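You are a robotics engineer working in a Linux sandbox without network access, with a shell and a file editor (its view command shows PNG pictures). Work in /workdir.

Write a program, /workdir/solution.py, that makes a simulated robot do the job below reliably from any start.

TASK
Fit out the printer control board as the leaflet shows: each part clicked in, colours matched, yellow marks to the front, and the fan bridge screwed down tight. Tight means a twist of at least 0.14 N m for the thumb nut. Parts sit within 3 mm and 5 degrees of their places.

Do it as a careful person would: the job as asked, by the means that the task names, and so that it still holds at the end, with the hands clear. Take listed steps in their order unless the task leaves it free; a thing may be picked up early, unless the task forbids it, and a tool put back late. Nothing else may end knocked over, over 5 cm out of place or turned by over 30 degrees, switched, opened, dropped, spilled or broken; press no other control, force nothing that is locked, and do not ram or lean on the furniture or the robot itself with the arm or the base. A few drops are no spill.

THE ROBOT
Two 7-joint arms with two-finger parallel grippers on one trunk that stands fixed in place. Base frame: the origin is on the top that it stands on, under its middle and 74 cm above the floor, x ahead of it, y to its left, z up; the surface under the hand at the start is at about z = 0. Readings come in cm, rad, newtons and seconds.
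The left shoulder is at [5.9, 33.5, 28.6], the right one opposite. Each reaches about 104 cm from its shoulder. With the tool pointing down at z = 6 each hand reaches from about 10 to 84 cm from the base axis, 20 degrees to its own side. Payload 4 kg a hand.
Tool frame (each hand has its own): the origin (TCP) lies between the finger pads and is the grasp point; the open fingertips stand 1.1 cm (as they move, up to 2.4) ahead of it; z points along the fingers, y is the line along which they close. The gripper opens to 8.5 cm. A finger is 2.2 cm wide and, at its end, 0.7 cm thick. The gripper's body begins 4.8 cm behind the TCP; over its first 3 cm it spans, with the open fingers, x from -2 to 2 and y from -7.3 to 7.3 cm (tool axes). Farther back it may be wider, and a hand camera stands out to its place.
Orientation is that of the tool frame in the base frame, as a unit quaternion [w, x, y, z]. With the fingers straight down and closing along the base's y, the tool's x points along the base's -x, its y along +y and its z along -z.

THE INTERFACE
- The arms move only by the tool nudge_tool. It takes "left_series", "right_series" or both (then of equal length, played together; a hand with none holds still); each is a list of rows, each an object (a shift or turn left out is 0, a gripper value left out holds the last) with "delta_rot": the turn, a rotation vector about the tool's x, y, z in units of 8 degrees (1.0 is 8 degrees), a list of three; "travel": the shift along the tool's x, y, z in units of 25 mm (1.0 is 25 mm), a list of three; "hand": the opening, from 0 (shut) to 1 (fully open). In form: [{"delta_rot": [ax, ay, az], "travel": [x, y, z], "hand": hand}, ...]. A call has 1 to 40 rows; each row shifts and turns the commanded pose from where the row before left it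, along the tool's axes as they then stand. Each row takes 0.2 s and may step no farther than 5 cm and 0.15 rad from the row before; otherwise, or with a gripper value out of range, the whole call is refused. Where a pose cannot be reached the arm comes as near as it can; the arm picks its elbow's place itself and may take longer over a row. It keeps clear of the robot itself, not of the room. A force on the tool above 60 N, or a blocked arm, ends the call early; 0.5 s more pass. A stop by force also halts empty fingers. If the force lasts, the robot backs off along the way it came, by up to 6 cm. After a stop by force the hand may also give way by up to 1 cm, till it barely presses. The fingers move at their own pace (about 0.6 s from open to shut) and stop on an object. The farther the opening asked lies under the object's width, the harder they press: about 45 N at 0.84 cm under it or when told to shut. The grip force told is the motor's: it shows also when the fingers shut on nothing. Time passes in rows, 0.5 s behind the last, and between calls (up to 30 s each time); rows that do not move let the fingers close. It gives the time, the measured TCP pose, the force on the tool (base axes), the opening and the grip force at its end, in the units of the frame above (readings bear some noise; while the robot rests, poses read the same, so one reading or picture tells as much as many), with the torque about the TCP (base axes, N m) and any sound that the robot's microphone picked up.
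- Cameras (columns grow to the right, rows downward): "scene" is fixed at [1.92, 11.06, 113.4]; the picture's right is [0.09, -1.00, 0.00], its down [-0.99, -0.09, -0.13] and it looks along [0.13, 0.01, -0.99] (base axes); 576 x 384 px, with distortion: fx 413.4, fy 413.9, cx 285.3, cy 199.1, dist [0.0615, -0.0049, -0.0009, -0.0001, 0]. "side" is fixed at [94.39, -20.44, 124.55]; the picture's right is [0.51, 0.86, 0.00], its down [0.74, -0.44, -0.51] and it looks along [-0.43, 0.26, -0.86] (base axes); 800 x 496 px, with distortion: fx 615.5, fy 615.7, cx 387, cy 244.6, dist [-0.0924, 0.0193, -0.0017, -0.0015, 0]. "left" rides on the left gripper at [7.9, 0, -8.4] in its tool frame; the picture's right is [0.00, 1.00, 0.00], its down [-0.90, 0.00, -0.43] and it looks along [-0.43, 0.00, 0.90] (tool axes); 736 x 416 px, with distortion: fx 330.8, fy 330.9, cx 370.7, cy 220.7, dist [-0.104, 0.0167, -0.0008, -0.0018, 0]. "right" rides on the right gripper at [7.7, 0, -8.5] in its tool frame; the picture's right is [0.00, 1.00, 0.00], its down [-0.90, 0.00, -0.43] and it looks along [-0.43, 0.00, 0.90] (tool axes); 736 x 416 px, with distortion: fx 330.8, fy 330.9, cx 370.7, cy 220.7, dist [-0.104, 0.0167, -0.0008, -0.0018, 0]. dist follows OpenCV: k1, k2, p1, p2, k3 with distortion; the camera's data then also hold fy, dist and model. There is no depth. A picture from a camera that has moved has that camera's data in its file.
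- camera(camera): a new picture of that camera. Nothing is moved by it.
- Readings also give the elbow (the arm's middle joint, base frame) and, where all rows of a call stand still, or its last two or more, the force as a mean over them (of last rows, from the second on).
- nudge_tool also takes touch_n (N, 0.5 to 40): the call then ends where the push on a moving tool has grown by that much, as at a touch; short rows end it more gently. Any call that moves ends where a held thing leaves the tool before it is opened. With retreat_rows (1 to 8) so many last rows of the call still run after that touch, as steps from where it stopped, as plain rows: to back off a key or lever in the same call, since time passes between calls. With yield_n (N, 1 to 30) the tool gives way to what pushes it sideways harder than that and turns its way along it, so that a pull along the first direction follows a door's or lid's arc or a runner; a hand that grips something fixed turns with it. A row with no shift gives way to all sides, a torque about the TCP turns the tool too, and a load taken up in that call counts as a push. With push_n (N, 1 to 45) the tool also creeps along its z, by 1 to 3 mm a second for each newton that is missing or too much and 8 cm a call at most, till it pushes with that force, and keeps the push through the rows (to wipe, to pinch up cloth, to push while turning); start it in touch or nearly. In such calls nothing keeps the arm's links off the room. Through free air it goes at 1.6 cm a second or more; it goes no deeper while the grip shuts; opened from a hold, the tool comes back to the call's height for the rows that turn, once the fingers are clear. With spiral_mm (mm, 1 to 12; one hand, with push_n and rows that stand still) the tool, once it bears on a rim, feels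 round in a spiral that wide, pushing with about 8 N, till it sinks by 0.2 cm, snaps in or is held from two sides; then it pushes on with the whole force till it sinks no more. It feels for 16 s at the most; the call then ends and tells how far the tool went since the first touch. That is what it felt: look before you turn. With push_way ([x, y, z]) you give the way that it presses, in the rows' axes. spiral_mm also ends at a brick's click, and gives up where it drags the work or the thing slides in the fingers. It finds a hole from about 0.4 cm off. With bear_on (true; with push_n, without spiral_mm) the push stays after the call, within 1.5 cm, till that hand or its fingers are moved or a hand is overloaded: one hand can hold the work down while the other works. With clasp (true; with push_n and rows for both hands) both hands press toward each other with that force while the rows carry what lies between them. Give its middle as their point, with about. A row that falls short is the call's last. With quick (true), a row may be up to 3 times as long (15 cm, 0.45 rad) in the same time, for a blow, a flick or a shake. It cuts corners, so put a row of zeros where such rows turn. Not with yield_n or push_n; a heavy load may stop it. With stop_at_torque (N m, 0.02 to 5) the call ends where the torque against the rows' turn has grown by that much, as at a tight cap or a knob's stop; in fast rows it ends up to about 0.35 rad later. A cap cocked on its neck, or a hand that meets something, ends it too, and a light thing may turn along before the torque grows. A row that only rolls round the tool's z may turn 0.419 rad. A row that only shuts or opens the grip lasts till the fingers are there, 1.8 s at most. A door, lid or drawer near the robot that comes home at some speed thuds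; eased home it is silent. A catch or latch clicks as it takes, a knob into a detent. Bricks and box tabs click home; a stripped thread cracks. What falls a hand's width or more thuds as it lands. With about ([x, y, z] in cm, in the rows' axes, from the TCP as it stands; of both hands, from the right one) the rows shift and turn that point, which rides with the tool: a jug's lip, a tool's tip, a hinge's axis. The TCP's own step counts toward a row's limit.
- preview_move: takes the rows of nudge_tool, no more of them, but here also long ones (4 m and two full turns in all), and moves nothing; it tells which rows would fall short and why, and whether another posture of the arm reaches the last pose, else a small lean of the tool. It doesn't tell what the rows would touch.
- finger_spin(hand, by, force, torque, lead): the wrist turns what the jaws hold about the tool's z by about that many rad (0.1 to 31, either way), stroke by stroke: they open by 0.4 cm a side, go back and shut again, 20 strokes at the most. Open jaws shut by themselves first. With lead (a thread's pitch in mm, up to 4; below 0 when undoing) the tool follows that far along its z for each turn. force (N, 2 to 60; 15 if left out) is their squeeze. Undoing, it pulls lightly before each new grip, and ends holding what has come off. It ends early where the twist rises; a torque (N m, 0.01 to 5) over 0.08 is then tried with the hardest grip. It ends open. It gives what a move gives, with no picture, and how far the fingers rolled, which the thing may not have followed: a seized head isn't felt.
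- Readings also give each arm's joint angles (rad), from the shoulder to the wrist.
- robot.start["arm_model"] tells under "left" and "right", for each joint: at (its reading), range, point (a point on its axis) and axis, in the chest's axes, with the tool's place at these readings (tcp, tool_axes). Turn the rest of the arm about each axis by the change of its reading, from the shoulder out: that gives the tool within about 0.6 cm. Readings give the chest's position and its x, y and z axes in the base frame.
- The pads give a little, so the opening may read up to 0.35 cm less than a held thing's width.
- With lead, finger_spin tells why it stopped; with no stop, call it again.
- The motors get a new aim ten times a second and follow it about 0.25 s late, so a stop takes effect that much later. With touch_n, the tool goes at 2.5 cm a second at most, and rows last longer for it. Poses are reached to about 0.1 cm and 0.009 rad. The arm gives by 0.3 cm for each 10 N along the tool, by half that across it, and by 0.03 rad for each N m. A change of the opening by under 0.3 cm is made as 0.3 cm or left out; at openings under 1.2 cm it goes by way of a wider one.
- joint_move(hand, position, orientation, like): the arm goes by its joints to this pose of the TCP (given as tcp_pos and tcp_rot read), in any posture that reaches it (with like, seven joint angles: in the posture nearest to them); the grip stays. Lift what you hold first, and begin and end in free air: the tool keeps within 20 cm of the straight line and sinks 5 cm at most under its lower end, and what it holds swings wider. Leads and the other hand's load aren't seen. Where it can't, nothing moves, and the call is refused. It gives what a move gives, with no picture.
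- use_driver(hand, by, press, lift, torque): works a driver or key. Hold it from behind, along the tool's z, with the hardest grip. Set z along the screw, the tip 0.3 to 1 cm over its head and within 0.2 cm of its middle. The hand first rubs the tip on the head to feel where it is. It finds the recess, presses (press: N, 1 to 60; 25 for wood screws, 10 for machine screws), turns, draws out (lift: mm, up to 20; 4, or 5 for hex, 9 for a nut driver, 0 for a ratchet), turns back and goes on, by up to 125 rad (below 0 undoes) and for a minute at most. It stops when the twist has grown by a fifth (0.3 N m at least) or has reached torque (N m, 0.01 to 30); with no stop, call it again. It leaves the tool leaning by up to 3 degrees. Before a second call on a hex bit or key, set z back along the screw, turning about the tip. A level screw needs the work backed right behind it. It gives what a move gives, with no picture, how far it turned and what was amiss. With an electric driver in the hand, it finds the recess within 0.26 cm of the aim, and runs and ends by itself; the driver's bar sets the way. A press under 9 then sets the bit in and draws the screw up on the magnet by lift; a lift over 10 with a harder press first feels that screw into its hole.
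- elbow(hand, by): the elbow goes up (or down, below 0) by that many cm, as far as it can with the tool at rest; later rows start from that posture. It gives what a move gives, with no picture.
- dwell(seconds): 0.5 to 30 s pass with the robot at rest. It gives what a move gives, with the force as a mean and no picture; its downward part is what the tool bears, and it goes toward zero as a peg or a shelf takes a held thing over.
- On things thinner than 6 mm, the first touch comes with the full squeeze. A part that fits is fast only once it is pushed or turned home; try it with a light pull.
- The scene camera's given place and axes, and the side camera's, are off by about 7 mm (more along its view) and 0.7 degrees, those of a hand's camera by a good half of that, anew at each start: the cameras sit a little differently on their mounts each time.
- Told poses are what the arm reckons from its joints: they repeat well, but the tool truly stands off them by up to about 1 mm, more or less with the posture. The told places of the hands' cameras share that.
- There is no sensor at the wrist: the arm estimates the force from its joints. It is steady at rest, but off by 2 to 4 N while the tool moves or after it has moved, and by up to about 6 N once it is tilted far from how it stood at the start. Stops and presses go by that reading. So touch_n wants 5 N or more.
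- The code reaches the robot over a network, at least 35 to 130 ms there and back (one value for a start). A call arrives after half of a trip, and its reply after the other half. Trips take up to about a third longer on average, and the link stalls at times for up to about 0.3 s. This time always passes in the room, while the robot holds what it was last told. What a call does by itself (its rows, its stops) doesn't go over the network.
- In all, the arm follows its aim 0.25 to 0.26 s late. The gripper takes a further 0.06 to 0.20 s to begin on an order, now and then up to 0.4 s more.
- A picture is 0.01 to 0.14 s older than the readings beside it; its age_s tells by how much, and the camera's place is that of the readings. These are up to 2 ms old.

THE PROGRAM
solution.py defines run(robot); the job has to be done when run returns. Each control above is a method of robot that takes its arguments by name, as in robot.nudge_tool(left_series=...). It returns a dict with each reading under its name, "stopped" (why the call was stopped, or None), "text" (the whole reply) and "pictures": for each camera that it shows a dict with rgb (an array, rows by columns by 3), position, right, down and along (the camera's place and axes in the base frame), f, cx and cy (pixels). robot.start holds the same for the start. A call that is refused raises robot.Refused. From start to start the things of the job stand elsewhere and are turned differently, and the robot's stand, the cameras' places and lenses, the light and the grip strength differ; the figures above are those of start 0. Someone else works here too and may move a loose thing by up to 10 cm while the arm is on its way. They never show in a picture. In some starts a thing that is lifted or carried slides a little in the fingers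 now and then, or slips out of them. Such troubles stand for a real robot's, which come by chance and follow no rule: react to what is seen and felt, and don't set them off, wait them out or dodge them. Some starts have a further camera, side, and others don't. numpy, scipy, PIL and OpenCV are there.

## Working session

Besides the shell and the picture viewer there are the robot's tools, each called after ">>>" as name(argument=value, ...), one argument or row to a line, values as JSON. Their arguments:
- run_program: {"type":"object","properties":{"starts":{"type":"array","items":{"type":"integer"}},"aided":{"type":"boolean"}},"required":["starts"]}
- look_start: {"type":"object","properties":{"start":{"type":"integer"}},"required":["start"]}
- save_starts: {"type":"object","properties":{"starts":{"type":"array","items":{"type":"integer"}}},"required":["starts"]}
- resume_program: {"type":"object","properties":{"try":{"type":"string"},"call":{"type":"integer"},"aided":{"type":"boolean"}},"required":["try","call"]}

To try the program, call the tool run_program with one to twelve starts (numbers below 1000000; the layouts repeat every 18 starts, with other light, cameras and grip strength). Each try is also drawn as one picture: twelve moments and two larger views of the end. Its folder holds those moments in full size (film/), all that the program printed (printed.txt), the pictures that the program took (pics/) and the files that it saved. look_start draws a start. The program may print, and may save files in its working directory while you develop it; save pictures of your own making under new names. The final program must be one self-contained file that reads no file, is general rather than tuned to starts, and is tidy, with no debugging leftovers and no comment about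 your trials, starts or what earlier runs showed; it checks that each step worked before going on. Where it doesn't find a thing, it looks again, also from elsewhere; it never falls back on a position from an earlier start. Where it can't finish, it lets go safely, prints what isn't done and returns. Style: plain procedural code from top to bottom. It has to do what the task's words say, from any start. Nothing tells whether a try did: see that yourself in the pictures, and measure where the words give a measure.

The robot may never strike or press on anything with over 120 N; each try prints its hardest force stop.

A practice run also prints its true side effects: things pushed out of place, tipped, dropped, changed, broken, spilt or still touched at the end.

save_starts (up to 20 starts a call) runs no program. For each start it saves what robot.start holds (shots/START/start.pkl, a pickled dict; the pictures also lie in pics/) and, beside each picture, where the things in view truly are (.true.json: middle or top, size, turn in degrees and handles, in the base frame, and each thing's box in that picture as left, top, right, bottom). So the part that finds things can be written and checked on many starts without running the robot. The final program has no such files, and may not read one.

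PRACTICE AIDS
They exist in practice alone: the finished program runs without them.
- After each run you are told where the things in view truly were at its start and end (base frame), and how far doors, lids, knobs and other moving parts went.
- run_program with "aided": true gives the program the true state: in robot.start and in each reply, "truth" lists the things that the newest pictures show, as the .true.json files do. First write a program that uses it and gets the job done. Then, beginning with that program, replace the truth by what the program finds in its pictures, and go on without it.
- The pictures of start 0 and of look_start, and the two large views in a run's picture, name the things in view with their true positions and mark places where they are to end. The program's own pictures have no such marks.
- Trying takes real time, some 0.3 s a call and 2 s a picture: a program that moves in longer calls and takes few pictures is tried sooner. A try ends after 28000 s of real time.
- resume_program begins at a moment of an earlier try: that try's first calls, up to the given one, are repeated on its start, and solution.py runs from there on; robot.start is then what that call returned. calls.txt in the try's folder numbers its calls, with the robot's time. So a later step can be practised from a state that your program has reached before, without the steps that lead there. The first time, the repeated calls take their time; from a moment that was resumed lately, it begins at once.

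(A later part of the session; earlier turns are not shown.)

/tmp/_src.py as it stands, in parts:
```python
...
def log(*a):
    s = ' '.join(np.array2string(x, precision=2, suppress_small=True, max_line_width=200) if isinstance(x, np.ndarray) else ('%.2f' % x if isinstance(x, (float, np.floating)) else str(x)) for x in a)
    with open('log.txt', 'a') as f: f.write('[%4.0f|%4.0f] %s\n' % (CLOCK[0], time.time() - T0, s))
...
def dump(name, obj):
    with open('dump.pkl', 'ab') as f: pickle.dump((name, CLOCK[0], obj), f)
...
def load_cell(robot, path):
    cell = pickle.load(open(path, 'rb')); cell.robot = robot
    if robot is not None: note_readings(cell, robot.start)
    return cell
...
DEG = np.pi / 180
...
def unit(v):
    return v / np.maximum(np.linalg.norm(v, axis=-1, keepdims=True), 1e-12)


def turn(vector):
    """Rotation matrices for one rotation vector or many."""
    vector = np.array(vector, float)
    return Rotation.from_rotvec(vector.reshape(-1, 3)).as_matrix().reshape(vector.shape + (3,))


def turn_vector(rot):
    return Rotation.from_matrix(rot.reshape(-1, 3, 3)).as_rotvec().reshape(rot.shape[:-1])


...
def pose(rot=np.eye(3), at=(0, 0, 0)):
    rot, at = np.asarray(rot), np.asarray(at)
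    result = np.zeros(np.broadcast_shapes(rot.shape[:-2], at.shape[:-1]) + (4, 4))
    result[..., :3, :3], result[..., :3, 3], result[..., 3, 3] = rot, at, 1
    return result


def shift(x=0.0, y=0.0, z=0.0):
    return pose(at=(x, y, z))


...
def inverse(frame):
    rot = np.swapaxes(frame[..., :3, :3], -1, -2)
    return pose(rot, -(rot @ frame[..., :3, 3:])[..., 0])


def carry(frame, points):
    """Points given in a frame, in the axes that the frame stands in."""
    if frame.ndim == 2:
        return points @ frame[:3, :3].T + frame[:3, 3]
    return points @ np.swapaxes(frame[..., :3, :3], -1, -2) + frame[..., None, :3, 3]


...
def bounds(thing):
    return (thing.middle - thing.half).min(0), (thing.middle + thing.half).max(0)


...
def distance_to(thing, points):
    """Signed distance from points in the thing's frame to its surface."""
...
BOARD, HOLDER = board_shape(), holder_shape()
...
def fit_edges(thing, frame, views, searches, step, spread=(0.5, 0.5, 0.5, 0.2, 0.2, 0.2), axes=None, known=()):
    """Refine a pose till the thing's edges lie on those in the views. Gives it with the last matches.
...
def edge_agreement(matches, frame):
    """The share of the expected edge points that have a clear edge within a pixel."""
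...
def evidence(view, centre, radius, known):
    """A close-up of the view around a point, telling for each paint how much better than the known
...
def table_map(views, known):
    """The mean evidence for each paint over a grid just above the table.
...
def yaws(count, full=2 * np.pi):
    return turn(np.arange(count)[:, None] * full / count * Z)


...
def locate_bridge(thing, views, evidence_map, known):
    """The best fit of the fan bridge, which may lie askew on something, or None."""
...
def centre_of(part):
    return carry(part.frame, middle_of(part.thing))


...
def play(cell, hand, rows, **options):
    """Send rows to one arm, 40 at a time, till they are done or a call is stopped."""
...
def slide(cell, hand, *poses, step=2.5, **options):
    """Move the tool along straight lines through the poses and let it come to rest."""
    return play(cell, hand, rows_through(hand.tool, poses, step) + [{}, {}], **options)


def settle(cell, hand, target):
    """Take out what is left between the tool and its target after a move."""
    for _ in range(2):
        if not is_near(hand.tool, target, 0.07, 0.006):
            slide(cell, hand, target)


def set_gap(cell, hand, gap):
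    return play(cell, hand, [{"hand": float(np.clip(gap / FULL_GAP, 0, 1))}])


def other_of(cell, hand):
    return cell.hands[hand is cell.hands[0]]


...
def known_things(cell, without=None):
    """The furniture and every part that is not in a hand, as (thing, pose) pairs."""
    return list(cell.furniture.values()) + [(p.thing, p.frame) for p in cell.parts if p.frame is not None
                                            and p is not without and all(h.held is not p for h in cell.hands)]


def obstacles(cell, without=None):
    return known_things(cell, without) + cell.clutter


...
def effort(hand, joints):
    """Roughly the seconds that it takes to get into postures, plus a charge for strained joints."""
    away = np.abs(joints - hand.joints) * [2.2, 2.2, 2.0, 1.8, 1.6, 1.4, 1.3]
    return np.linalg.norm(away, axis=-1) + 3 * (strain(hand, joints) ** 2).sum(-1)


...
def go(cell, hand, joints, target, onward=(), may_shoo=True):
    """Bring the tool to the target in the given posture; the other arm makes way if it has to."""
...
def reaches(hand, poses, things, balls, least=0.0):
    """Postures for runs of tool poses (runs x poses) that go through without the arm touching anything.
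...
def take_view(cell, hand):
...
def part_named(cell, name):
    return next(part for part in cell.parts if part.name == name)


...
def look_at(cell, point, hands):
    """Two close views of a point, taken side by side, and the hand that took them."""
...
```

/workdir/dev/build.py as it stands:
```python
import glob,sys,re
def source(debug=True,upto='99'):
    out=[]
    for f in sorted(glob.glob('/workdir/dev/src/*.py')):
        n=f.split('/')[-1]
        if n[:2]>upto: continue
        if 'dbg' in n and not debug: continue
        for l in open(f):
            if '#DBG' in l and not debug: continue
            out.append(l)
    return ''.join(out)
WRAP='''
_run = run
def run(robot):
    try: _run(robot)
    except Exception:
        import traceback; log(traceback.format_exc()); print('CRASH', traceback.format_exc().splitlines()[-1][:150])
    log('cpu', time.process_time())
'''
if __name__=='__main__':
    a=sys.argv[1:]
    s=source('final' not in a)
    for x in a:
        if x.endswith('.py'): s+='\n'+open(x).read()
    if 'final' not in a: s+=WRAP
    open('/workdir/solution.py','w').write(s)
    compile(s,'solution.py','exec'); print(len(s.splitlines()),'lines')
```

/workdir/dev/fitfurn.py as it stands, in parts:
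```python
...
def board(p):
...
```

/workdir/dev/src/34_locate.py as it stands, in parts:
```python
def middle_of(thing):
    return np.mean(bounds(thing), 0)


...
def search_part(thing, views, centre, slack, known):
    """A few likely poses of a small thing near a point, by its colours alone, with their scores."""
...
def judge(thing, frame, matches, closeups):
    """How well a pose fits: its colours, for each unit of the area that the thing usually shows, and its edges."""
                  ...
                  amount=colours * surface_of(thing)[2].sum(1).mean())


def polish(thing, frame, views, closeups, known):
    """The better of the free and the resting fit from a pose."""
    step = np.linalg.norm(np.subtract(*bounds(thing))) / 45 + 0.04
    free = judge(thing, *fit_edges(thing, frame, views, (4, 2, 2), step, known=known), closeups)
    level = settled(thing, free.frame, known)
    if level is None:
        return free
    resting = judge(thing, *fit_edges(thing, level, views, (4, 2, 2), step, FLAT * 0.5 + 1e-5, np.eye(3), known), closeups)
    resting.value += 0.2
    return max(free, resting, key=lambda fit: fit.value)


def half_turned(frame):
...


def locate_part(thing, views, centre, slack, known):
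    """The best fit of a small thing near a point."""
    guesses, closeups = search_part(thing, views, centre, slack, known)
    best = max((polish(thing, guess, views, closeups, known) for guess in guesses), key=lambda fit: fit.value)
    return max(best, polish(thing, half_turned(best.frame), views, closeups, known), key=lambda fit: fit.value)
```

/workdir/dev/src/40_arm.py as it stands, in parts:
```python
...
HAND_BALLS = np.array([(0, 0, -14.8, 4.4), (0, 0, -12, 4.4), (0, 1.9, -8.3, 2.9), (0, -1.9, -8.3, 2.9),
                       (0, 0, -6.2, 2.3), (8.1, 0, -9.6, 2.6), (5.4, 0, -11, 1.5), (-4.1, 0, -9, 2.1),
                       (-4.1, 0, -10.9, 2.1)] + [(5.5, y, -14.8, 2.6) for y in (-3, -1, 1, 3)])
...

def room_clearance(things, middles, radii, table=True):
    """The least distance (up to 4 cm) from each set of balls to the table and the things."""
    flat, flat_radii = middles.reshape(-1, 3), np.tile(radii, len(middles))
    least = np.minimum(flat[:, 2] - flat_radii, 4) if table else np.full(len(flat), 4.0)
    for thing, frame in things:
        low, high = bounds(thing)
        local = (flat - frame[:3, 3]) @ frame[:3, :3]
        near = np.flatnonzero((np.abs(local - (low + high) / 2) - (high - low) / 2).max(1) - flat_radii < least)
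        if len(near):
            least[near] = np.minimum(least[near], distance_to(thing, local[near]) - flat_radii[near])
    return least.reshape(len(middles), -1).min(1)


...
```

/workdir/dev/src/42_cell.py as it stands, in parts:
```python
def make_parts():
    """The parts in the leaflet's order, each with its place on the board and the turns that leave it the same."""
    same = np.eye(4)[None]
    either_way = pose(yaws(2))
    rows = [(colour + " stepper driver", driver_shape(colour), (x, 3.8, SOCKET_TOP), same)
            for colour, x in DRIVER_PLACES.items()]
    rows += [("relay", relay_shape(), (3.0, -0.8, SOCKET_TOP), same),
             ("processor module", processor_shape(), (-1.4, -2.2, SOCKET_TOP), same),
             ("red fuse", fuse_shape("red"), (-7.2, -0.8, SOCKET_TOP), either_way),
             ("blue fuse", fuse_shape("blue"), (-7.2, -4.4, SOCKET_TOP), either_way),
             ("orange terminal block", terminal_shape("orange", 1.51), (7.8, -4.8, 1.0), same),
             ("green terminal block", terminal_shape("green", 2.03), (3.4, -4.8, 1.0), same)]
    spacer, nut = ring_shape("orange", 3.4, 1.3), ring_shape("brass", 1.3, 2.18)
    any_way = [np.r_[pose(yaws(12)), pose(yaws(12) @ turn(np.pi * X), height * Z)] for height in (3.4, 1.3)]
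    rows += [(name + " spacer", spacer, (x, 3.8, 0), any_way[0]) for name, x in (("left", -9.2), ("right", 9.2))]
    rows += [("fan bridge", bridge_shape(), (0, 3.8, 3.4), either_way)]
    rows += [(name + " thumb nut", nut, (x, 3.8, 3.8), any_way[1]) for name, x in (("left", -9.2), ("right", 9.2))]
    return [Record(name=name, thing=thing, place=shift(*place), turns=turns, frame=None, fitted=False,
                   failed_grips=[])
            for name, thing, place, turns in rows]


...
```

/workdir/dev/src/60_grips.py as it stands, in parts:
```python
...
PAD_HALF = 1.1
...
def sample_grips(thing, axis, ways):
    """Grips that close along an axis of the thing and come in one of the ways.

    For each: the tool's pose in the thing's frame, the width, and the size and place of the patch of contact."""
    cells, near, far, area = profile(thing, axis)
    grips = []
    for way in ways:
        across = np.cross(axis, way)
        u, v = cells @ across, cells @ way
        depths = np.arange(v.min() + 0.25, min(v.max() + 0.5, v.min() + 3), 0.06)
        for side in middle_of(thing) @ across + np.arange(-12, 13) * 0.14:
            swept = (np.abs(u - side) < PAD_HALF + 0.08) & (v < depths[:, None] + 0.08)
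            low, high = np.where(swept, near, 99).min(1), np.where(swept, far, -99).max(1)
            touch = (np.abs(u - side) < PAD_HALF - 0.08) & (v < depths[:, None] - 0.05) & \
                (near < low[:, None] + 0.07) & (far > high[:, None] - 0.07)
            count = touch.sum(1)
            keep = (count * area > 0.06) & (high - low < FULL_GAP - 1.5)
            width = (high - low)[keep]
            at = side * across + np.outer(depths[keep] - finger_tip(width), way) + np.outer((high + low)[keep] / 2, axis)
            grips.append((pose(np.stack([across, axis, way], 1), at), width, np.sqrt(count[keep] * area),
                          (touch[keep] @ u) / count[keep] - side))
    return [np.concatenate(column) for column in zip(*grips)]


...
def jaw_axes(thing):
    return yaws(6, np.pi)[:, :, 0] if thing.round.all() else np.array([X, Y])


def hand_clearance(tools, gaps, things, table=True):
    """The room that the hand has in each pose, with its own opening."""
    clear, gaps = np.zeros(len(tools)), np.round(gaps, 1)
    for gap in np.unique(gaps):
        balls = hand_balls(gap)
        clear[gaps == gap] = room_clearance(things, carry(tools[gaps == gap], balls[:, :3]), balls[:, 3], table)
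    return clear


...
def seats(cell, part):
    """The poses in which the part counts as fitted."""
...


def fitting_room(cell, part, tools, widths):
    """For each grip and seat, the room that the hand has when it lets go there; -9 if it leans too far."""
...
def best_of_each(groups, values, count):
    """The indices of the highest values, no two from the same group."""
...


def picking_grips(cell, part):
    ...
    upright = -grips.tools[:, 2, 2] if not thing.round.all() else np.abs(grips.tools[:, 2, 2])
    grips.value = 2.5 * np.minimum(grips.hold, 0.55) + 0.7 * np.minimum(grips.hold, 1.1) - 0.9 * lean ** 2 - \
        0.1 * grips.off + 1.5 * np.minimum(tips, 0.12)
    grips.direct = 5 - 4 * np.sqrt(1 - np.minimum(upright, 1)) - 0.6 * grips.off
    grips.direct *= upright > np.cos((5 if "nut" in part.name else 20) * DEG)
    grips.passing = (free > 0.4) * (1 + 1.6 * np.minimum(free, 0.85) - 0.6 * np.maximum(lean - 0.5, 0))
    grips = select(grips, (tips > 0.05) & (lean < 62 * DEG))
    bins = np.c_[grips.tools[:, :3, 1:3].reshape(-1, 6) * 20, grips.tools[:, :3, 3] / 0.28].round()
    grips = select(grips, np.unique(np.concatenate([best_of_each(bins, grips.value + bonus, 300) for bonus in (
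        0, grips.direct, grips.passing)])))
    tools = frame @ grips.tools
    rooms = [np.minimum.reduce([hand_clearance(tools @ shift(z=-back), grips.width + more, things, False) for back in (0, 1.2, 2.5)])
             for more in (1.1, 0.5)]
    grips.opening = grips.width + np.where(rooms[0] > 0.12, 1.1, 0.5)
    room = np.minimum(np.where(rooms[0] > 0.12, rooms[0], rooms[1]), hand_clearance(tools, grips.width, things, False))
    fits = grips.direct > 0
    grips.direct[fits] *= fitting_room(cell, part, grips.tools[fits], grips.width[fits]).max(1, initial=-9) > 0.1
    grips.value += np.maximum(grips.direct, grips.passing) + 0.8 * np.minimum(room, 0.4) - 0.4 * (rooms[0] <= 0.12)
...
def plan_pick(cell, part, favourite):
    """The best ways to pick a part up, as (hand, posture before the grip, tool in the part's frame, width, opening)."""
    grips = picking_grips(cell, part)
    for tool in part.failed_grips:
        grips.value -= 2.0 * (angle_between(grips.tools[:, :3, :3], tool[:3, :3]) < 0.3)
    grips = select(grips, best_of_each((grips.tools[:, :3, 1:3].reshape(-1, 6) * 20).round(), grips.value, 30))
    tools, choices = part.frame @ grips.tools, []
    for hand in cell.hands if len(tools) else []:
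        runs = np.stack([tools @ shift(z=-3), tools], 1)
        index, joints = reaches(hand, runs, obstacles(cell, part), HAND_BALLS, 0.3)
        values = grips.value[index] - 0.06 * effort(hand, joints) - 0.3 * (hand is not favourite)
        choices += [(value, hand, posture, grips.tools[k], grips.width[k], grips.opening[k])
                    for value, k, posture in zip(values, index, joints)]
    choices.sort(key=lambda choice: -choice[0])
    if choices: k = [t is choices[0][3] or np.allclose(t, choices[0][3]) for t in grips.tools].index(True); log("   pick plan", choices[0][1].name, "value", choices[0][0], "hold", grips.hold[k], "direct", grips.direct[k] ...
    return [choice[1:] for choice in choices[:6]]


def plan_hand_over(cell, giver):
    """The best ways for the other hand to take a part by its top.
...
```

```bash
cd /workdir/dev; python3 - <<'EOF'
s=open('src/40_arm.py').read()
s=s.replace('''def room_clearance(things, middles, radii, table=True):
    """The least distance (up to 4 cm) from each set of balls to the table and the things."""''','''def room_clearance(things, middles, radii, table=True, limit=4.0):
    """The least distance (up to the limit) from each set of balls to the table and the things."""''')
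s=s.replace("np.minimum(flat[:, 2] - flat_radii, 4) if table else np.full(len(flat), 4.0)","np.minimum(flat[:, 2] - flat_radii, limit) if table else np.full(len(flat), limit)")
s=s.replace('''    for thing, frame in things:
        low, high = bounds(thing)
        local = (flat - frame[:3, 3]) @ frame[:3, :3]
        near = np.flatnonzero((np.abs(local - (low + high) / 2) - (high - low) / 2).max(1) - flat_radii < least)
        if len(near):
            least[near] = np.minimum(least[near], distance_to(thing, local[near]) - flat_radii[near])
''','''    lows = flat[:, 2] - flat_radii - least
    for thing, frame in things:
        low, high = bounds(thing)
        near = np.flatnonzero(lows < frame[2, 3] + np.maximum(frame[2, :3] * low, frame[2, :3] * high).sum())
        local = (flat[near] - frame[:3, 3]) @ frame[:3, :3]
        inside = (np.abs(local - (low + high) / 2) - (high - low) / 2).max(1) - flat_radii[near] < least[near]
        near = near[inside]
        if len(near):
            least[near] = np.minimum(least[near], distance_to(thing, local[inside]) - flat_radii[near])
''')
open('src/40_arm.py','w').write(s)
s=open('src/60_grips.py').read()
s=s.replace("balls[:, 3], table)\n    return clear","balls[:, 3], table, 0.4)\n    return clear")
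s=s.replace("(np.abs(u - side) < PAD_HALF + 0.08) & (v < depths[:, None] + 0.08)","(np.abs(u - side) < PAD_HALF + 0.18) & (v < depths[:, None] + 0.12)")
s=s.replace("np.arccos(-tools[k][2, 2])","np.arccos(min(1, -tools[k][2, 2]))")
s=s.replace('''best_of_each(bins, grips.value + bonus, 300) for bonus in (
        0, grips.direct, grips.passing)''','''best_of_each(bins, grips.value + bonus, count) for bonus, count in (
        (0, 300), (grips.direct, 100), (grips.passing, 300))''')
s=s.replace("return yaws(6, np.pi)[:, :, 0]","return yaws(4, np.pi)[:, :, 0]")
open('src/60_grips.py','w').write(s)
s=open('src/42_cell.py').read()
s=s.replace("np.r_[pose(yaws(12)), pose(yaws(12) @ turn(np.pi * X), height * Z)]","np.r_[pose(yaws(8)), pose(yaws(8) @ turn(np.pi * X), height * Z)]")
open('src/42_cell.py','w').write(s)
EOF
cat > src/70_handle.py <<'EOF'


# ---------------------------------------------------------------- handling parts

def squared_up(thing, frame):
    """A ring's pose with its x level and its z not downward; other poses as they are."""
    if not thing.round.all():
        return frame
    axis = frame[:3, 2] * np.sign(frame[2, 2] + 1e-9)
    level = unit(np.cross(Z, axis)) if axis[2] < 0.999 else unit(np.cross(Y, axis))
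    rot = np.stack([level, np.cross(axis, level), axis], 1)
    return pose(rot, carry(frame, middle_of(thing)) - rot @ middle_of(thing))


def edge_step(thing):
    return np.linalg.norm(np.subtract(*bounds(thing))) / 45 + 0.04


def look_for(cell, part):
    """Find a part anew from close by. Gives the hand that looked and its views, or None and no views."""
    centre = centre_of(part)
    hand, views = look_at(cell, centre, cell.hands)
    known, fit = known_things(cell, part), None
    if views and part.name == "fan bridge":
        fit = locate_bridge(part.thing, views, table_map(views, known), known)
    elif views:
        fit = locate_part(part.thing, views, centre, 0.7, known, part.frame)
    if fit: log("   looked", hand.name, len(views), carry(fit.frame, middle_of(part.thing)), "tilt", np.arccos(fit.frame[2, 2].clip(-1, 1)) / DEG, "colours", fit.colours, "edges", fit.edges)  #DBG
    part.frame = squared_up(part.thing, fit.frame) if fit and fit.colours > 0.8 and fit.edges > 0.2 else None
    return hand, views


def refit(thing, frame, views, known, spread, axes):
    """A fit close to a known pose."""
    radius = np.linalg.norm(np.subtract(*bounds(thing))) / 2 + 0.8
    closeups = [evidence(view, carry(frame, middle_of(thing)), radius, known) for view in views]
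    return judge(thing, *fit_edges(thing, frame, views, (7, 4, 2, 2), edge_step(thing), spread, axes, known), closeups)


def grip(cell, hand, width):
    """Shut the fingers; whether they stop on something of about that width."""
    set_gap(cell, hand, 0)
    log("   grip", hand.name, hand.gap, "for", width)  #DBG
    return max(width - 0.45, 0.15) < hand.gap < width + 0.3


def pick_up(cell, part):
    """Look at a part, grip it and lift it. Gives the hand that holds it, or None."""
    looker, views = look_for(cell, part)
    if part.frame is None:
        return None
    for hand, posture, tool, width, opening in plan_pick(cell, part, looker):
        target = part.frame @ tool
        if go(cell, hand, posture, target @ shift(z=-3), onward=[target]):
            break
    else:
        return None
    views.append(take_view(cell, hand))
    fit = refit(part.thing, part.frame, views[-1:], known_things(cell, part), [0.3, 0.3, 0.005, 0.003, 0.003, 0.05], np.eye(3))
    log("   before grip", (fit.frame - part.frame)[:3, 3], fit.colours, fit.edges)  #DBG
    if fit.colours < 0.8:
        return None
    target = pose(at=carry(fit.frame, middle_of(part.thing)) - centre_of(part)) @ target
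    set_gap(cell, hand, opening)
    slide(cell, hand, target @ shift(z=-2.5), target @ shift(z=-0.8), step=1.2)
    before = hand.force
    slide(cell, hand, target, step=0.3)
    settle(cell, hand, target)
    log("   at grip", (inverse(target) @ hand.tool)[:3, 3], hand.force - before)  #DBG
    if not grip(cell, hand, width):
        part.failed_grips.append(tool)
        set_gap(cell, hand, opening)
        slide(cell, hand, target @ shift(z=-3))
        return None
    hand.held, part.in_hand = part, inverse(tool) @ inverse(inverse(target) @ hand.tool @ inverse(tool)) @ inverse(tool) @ tool @ inverse(tool) if False else inverse(hand.tool) @ target @ inverse(tool)
    slide(cell, hand, shift(z=1) @ hand.tool, shift(z=4) @ hand.tool, step=1.0)
    return hand


def see_in_hand(cell, hand):
    """Take a view and find in it how the held part sits between the fingers."""
    part, view = hand.held, take_view(cell, hand)
    fit = refit(part.thing, view.tool @ part.in_hand, [view], known_things(cell), [0.3, 0.03, 0.02, 0.005, 0.1, 0.005], view.tool[:3, :3])
    change = inverse(view.tool) @ fit.frame @ inverse(part.in_hand)
    log("   in hand", carry(inverse(view.tool) @ fit.frame, middle_of(part.thing)) - carry(part.in_hand, middle_of(part.thing)), turn_vector(change[:3, :3]) / DEG, fit.colours, fit.edges)  #DBG
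    part.in_hand = inverse(view.tool) @ fit.frame
    dump("held", dict(name=part.name, in_hand=part.in_hand))  #DBG
    return view


def hand_over(cell, giver):
    """Pass a part to the other hand, which takes it by its top. Gives that hand, or None."""
    part, taker = giver.held, other_of(cell, giver)
    for frame, tool, width, giving, taking in plan_hand_over(cell, giver):
        if go(cell, giver, giving, frame @ inverse(part.in_hand)):
            set_gap(cell, taker, width + 2.5)
            if go(cell, taker, taking, frame @ tool @ shift(y=5, z=-5), onward=[frame @ tool], may_shoo=False):
                break
    else:
        return None
    views = [take_view(cell, taker)]
    slide(cell, taker, giver.tool @ part.in_hand @ tool @ shift(z=-2.5))
    views.append(take_view(cell, taker))
    frame = giver.tool @ part.in_hand
    fit = refit(part.thing, frame, views, known_things(cell), [0.3, 0.3, 0.3, 0.03, 0.03, 0.03], None)
    log("   offered", (inverse(frame) @ fit.frame)[:3, 3], turn_vector((inverse(frame) @ fit.frame)[:3, :3]) / DEG, fit.colours, fit.edges)  #DBG
    dump("offered", dict(name=part.name, frame=fit.frame))  #DBG
    target = pose(at=carry(fit.frame, middle_of(part.thing)) - carry(frame, middle_of(part.thing))) @ frame @ tool
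    set_gap(cell, taker, width + 1.2)
    slide(cell, taker, target @ shift(z=-1.2), target, step=0.6)
    settle(cell, taker, target)
    log("   at take", (inverse(target) @ taker.tool)[:3, 3], taker.force)  #DBG
    if not grip(cell, taker, width):
        set_gap(cell, taker, width + 1.2)
        slide(cell, taker, target @ shift(z=-5))
        return None
    log("   both", taker.force, giver.force)  #DBG
    set_gap(cell, giver, max(giver.gap, np.subtract(*bounds(part.thing)[::-1]) @ np.abs(part.in_hand[1, :3])) + 1.2)
    giver.held, taker.held, part.in_hand = None, part, inverse(taker.tool) @ target @ inverse(tool)
    slide(cell, giver, giver.tool @ shift(z=-4), step=1.0)
    return taker


def carry_to_seat(cell, hand, height):
    """Bring the held part above its place. Gives the seat's pose on the board, or None."""
    part = hand.held
    tool = inverse(part.in_hand)
    room = fitting_room(cell, part, tool[None], np.array([hand.gap]))[0]
    goals = seats(cell, part)[room > 0]
    log("   seat room", room.max())  #DBG
    if not len(goals):
        return None
    runs = np.stack([shift(z=height) @ goals @ tool, goals @ tool], 1)
    index, joints = reaches(hand, runs, obstacles(cell), HAND_BALLS, 0.5)
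    for k in np.argsort(effort(hand, joints) - 4 * room[room > 0][index])[:5]:
        if go(cell, hand, joints[k], runs[index[k], 0], onward=[runs[index[k], 1]]):
            return inverse(cell.board) @ goals[index[k]]
    return None


def see_board(cell, view, hand):
    """The board's pose as one view has it."""
    known = [(p.thing, p.frame) for p in cell.parts if p.fitted]
    known += [(hand.held.thing, view.tool @ hand.held.in_hand)] if hand.held else []
    frame, matches = fit_edges(BOARD, cell.board, [view], (5, 3, 2), 0.3, (0.3, 0.3, 0.05, 0.001, 0.001, 0.01), known=known)
    log("   board seen", (inverse(cell.board) @ frame)[:3, 3], turn_vector((inverse(cell.board) @ frame)[:3, :3]) / DEG, edge_agreement(matches, frame))  #DBG
    return frame if edge_agreement(matches, frame) > 0.3 else cell.board
EOF
python3 - <<'EOF'
s=open('src/70_handle.py').read()
a=s.index("    hand.held, part.in_hand = part, inverse(tool) @ inverse(inverse"); b=s.index("\n",a)
s=s[:a]+"    hand.held, part.in_hand = part, inverse(hand.tool) @ target @ inverse(tool)"+s[b:]
open('src/70_handle.py','w').write(s)
s=open('src/34_locate.py').read()
a=s.index('def locate_part')
s=s[:a]+'''def locate_part(thing, views, centre, slack, known, earlier):
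    """The best fit of a small thing near a point, where it had an earlier pose."""
    guesses, closeups = search_part(thing, views, centre, slack, known)
    best = max((polish(thing, guess, views, closeups, known) for guess in guesses + [earlier]), key=lambda fit: fit.value)
    return max(best, polish(thing, half_turned(best.frame), views, closeups, known), key=lambda fit: fit.value)
'''
s=s.replace("    step = np.linalg.norm(np.subtract(*bounds(thing))) / 45 + 0.04\n","    step = edge_step(thing)\n")
s=s.replace("def polish(",'''def edge_step(thing):
    return np.linalg.norm(np.subtract(*bounds(thing))) / 45 + 0.04


def polish(''')
open('src/34_locate.py','w').write(s)
s=open('src/70_handle.py').read()
s=s.replace('''def edge_step(thing):
    return np.linalg.norm(np.subtract(*bounds(thing))) / 45 + 0.04


''','')
open('src/70_handle.py','w').write(s)
EOF
cat > t_probe.py <<'EOF'
def patch(cell):
    new=make_parts()
    for p,q in zip(cell.parts,new): p.failed_grips=[]; p.turns=q.turns
    for h in cell.hands:
        if not hasattr(h,'gains'): h.gains=[h.gain]
def probe(cell,hand):
    part=hand.held; clear=-bounds(part.thing)[0][2]
    seat=carry_to_seat(cell,hand,clear+1.0)
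    view=see_in_hand(cell,hand); board=see_board(cell,view,hand); goal=board@seat@inverse(part.in_hand)
    slide(cell,hand,shift(z=clear+.25)@goal,step=.6); settle(cell,hand,shift(z=clear+.25)@goal)
    view=see_in_hand(cell,hand); board=see_board(cell,view,hand); goal=board@seat@inverse(part.in_hand)
    settle(cell,hand,shift(z=clear+.25)@goal); f0=hand.force
    for k in range(22):
        r=play(cell,hand,[{'travel':[0,0,.1/2.5]},{},{}])
        log('   step',k,(hand.tool-goal)[:3,3],hand.force-f0,hand.gap)
        if (hand.force-f0)[2]>34: break
    take_view(cell,hand)
    set_gap(cell,hand,hand.gap+.9); slide(cell,hand,shift(z=4)@hand.tool); hand.held=None; part.frame=cell.board@seat; part.fitted=True
    v=take_view(cell,hand); fit=refit(part.thing,part.frame,[v],known_things(cell,part),[.02,.02,.3,.05,.05,.02],None); log('   seated',(inverse(part.frame)@fit.frame)[:3,3],fit.colours,fit.edges)
def run(robot):
    cell=load_cell(robot,'/workdir/runs/010_start54/studied.pkl'); patch(cell)
    for name in ('processor module','purple stepper driver','red fuse'):
        part=part_named(cell,name); log('====',name); cell.tag=name
        hand=pick_up(cell,part)
        if hand is None: continue
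        see_in_hand(cell,hand)
        if name!='processor module':
            giver=hand; hand=hand_over(cell,hand)
            if hand is None: return
            take_view(cell,giver); see_in_hand(cell,hand)
        probe(cell,hand)
EOF
python3 build.py t_probe.py; tail -2 ../runs/010_start54/calls.txt
```

```text
1974 lines
51 77.1 s nudge_tool
52 77.1 s camera
```

```bash
cd /workdir/dev; ls; wc -l src/*.py; cat t_probe.py
```

```text
boot.pkl
boot.py
boot0.pkl
build.py
cal.pkl
cal_all.py
cam0.py
cands.pkl
colours.pkl
colours.py
fitboard.py
fitboard2.py
fitdims.py
fitfinger.py
fitfinger2.py
fitfurn.py
furn.pkl
kin_test.py
lib.py
mont.py
plan1.py
scene1.py
scene2.py
sfm.py
src
t_collect.py
t_motion.py
t_probe.py
t_settle.py
t_study.py
tones.py
truth.pkl
    12 src/00_head.py
    31 src/05_dbg.py
   115 src/10_geometry.py
    26 src/19_table.py
    49 src/20_paints.py
    45 src/21_models.py
    46 src/22_parts.py
    55 src/30_camera.py
   130 src/31_edges.py
    97 src/32_regions.py
   137 src/33_find.py
   115 src/34_locate.py
   109 src/35_scene.py
   172 src/40_arm.py
   237 src/41_moves.py
    40 src/42_cell.py
   147 src/50_look.py
   229 src/60_grips.py
   143 src/70_handle.py
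  1935 total
def patch(cell):
    new=make_parts()
    for p,q in zip(cell.parts,new): p.failed_grips=[]; p.turns=q.turns
    for h in cell.hands:
        if not hasattr(h,'gains'): h.gains=[h.gain]
def probe(cell,hand):
    part=hand.held; clear=-bounds(part.thing)[0][2]
    seat=carry_to_seat(cell,hand,clear+1.0)
    view=see_in_hand(cell,hand); board=see_board(cell,view,hand); goal=board@seat@inverse(part.in_hand)
    slide(cell,hand,shift(z=clear+.25)@goal,step=.6); settle(cell,hand,shift(z=clear+.25)@goal)
    view=see_in_hand(cell,hand); board=see_board(cell,view,hand); goal=board@seat@inverse(part.in_hand)
    settle(cell,hand,shift(z=clear+.25)@goal); f0=hand.force
    for k in range(22):
        r=play(cell,hand,[{'travel':[0,0,.1/2.5]},{},{}])
        log('   step',k,(hand.tool-goal)[:3,3],hand.force-f0,hand.gap)
        if (hand.force-f0)[2]>34: break
    take_view(cell,hand)
    set_gap(cell,hand,hand.gap+.9); slide(cell,hand,shift(z=4)@hand.tool); hand.held=None; part.frame=cell.board@seat; part.fitted=True
    v=take_view(cell,hand); fit=refit(part.thing,part.frame,[v],known_things(cell,part),[.02,.02,.3,.05,.05,.02],None); log('   seated',(inverse(part.frame)@fit.frame)[:3,3],fit.colours,fit.edges)
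def run(robot):
    cell=load_cell(robot,'/workdir/runs/010_start54/studied.pkl'); patch(cell)
    for name in ('processor module','purple stepper driver','red fuse'):
        part=part_named(cell,name); log('====',name); cell.tag=name
        hand=pick_up(cell,part)
        if hand is None: continue
        see_in_hand(cell,hand)
        if name!='processor module':
            giver=hand; hand=hand_over(cell,hand)
            if hand is None: return
            take_view(cell,giver); see_in_hand(cell,hand)
        probe(cell,hand)
```

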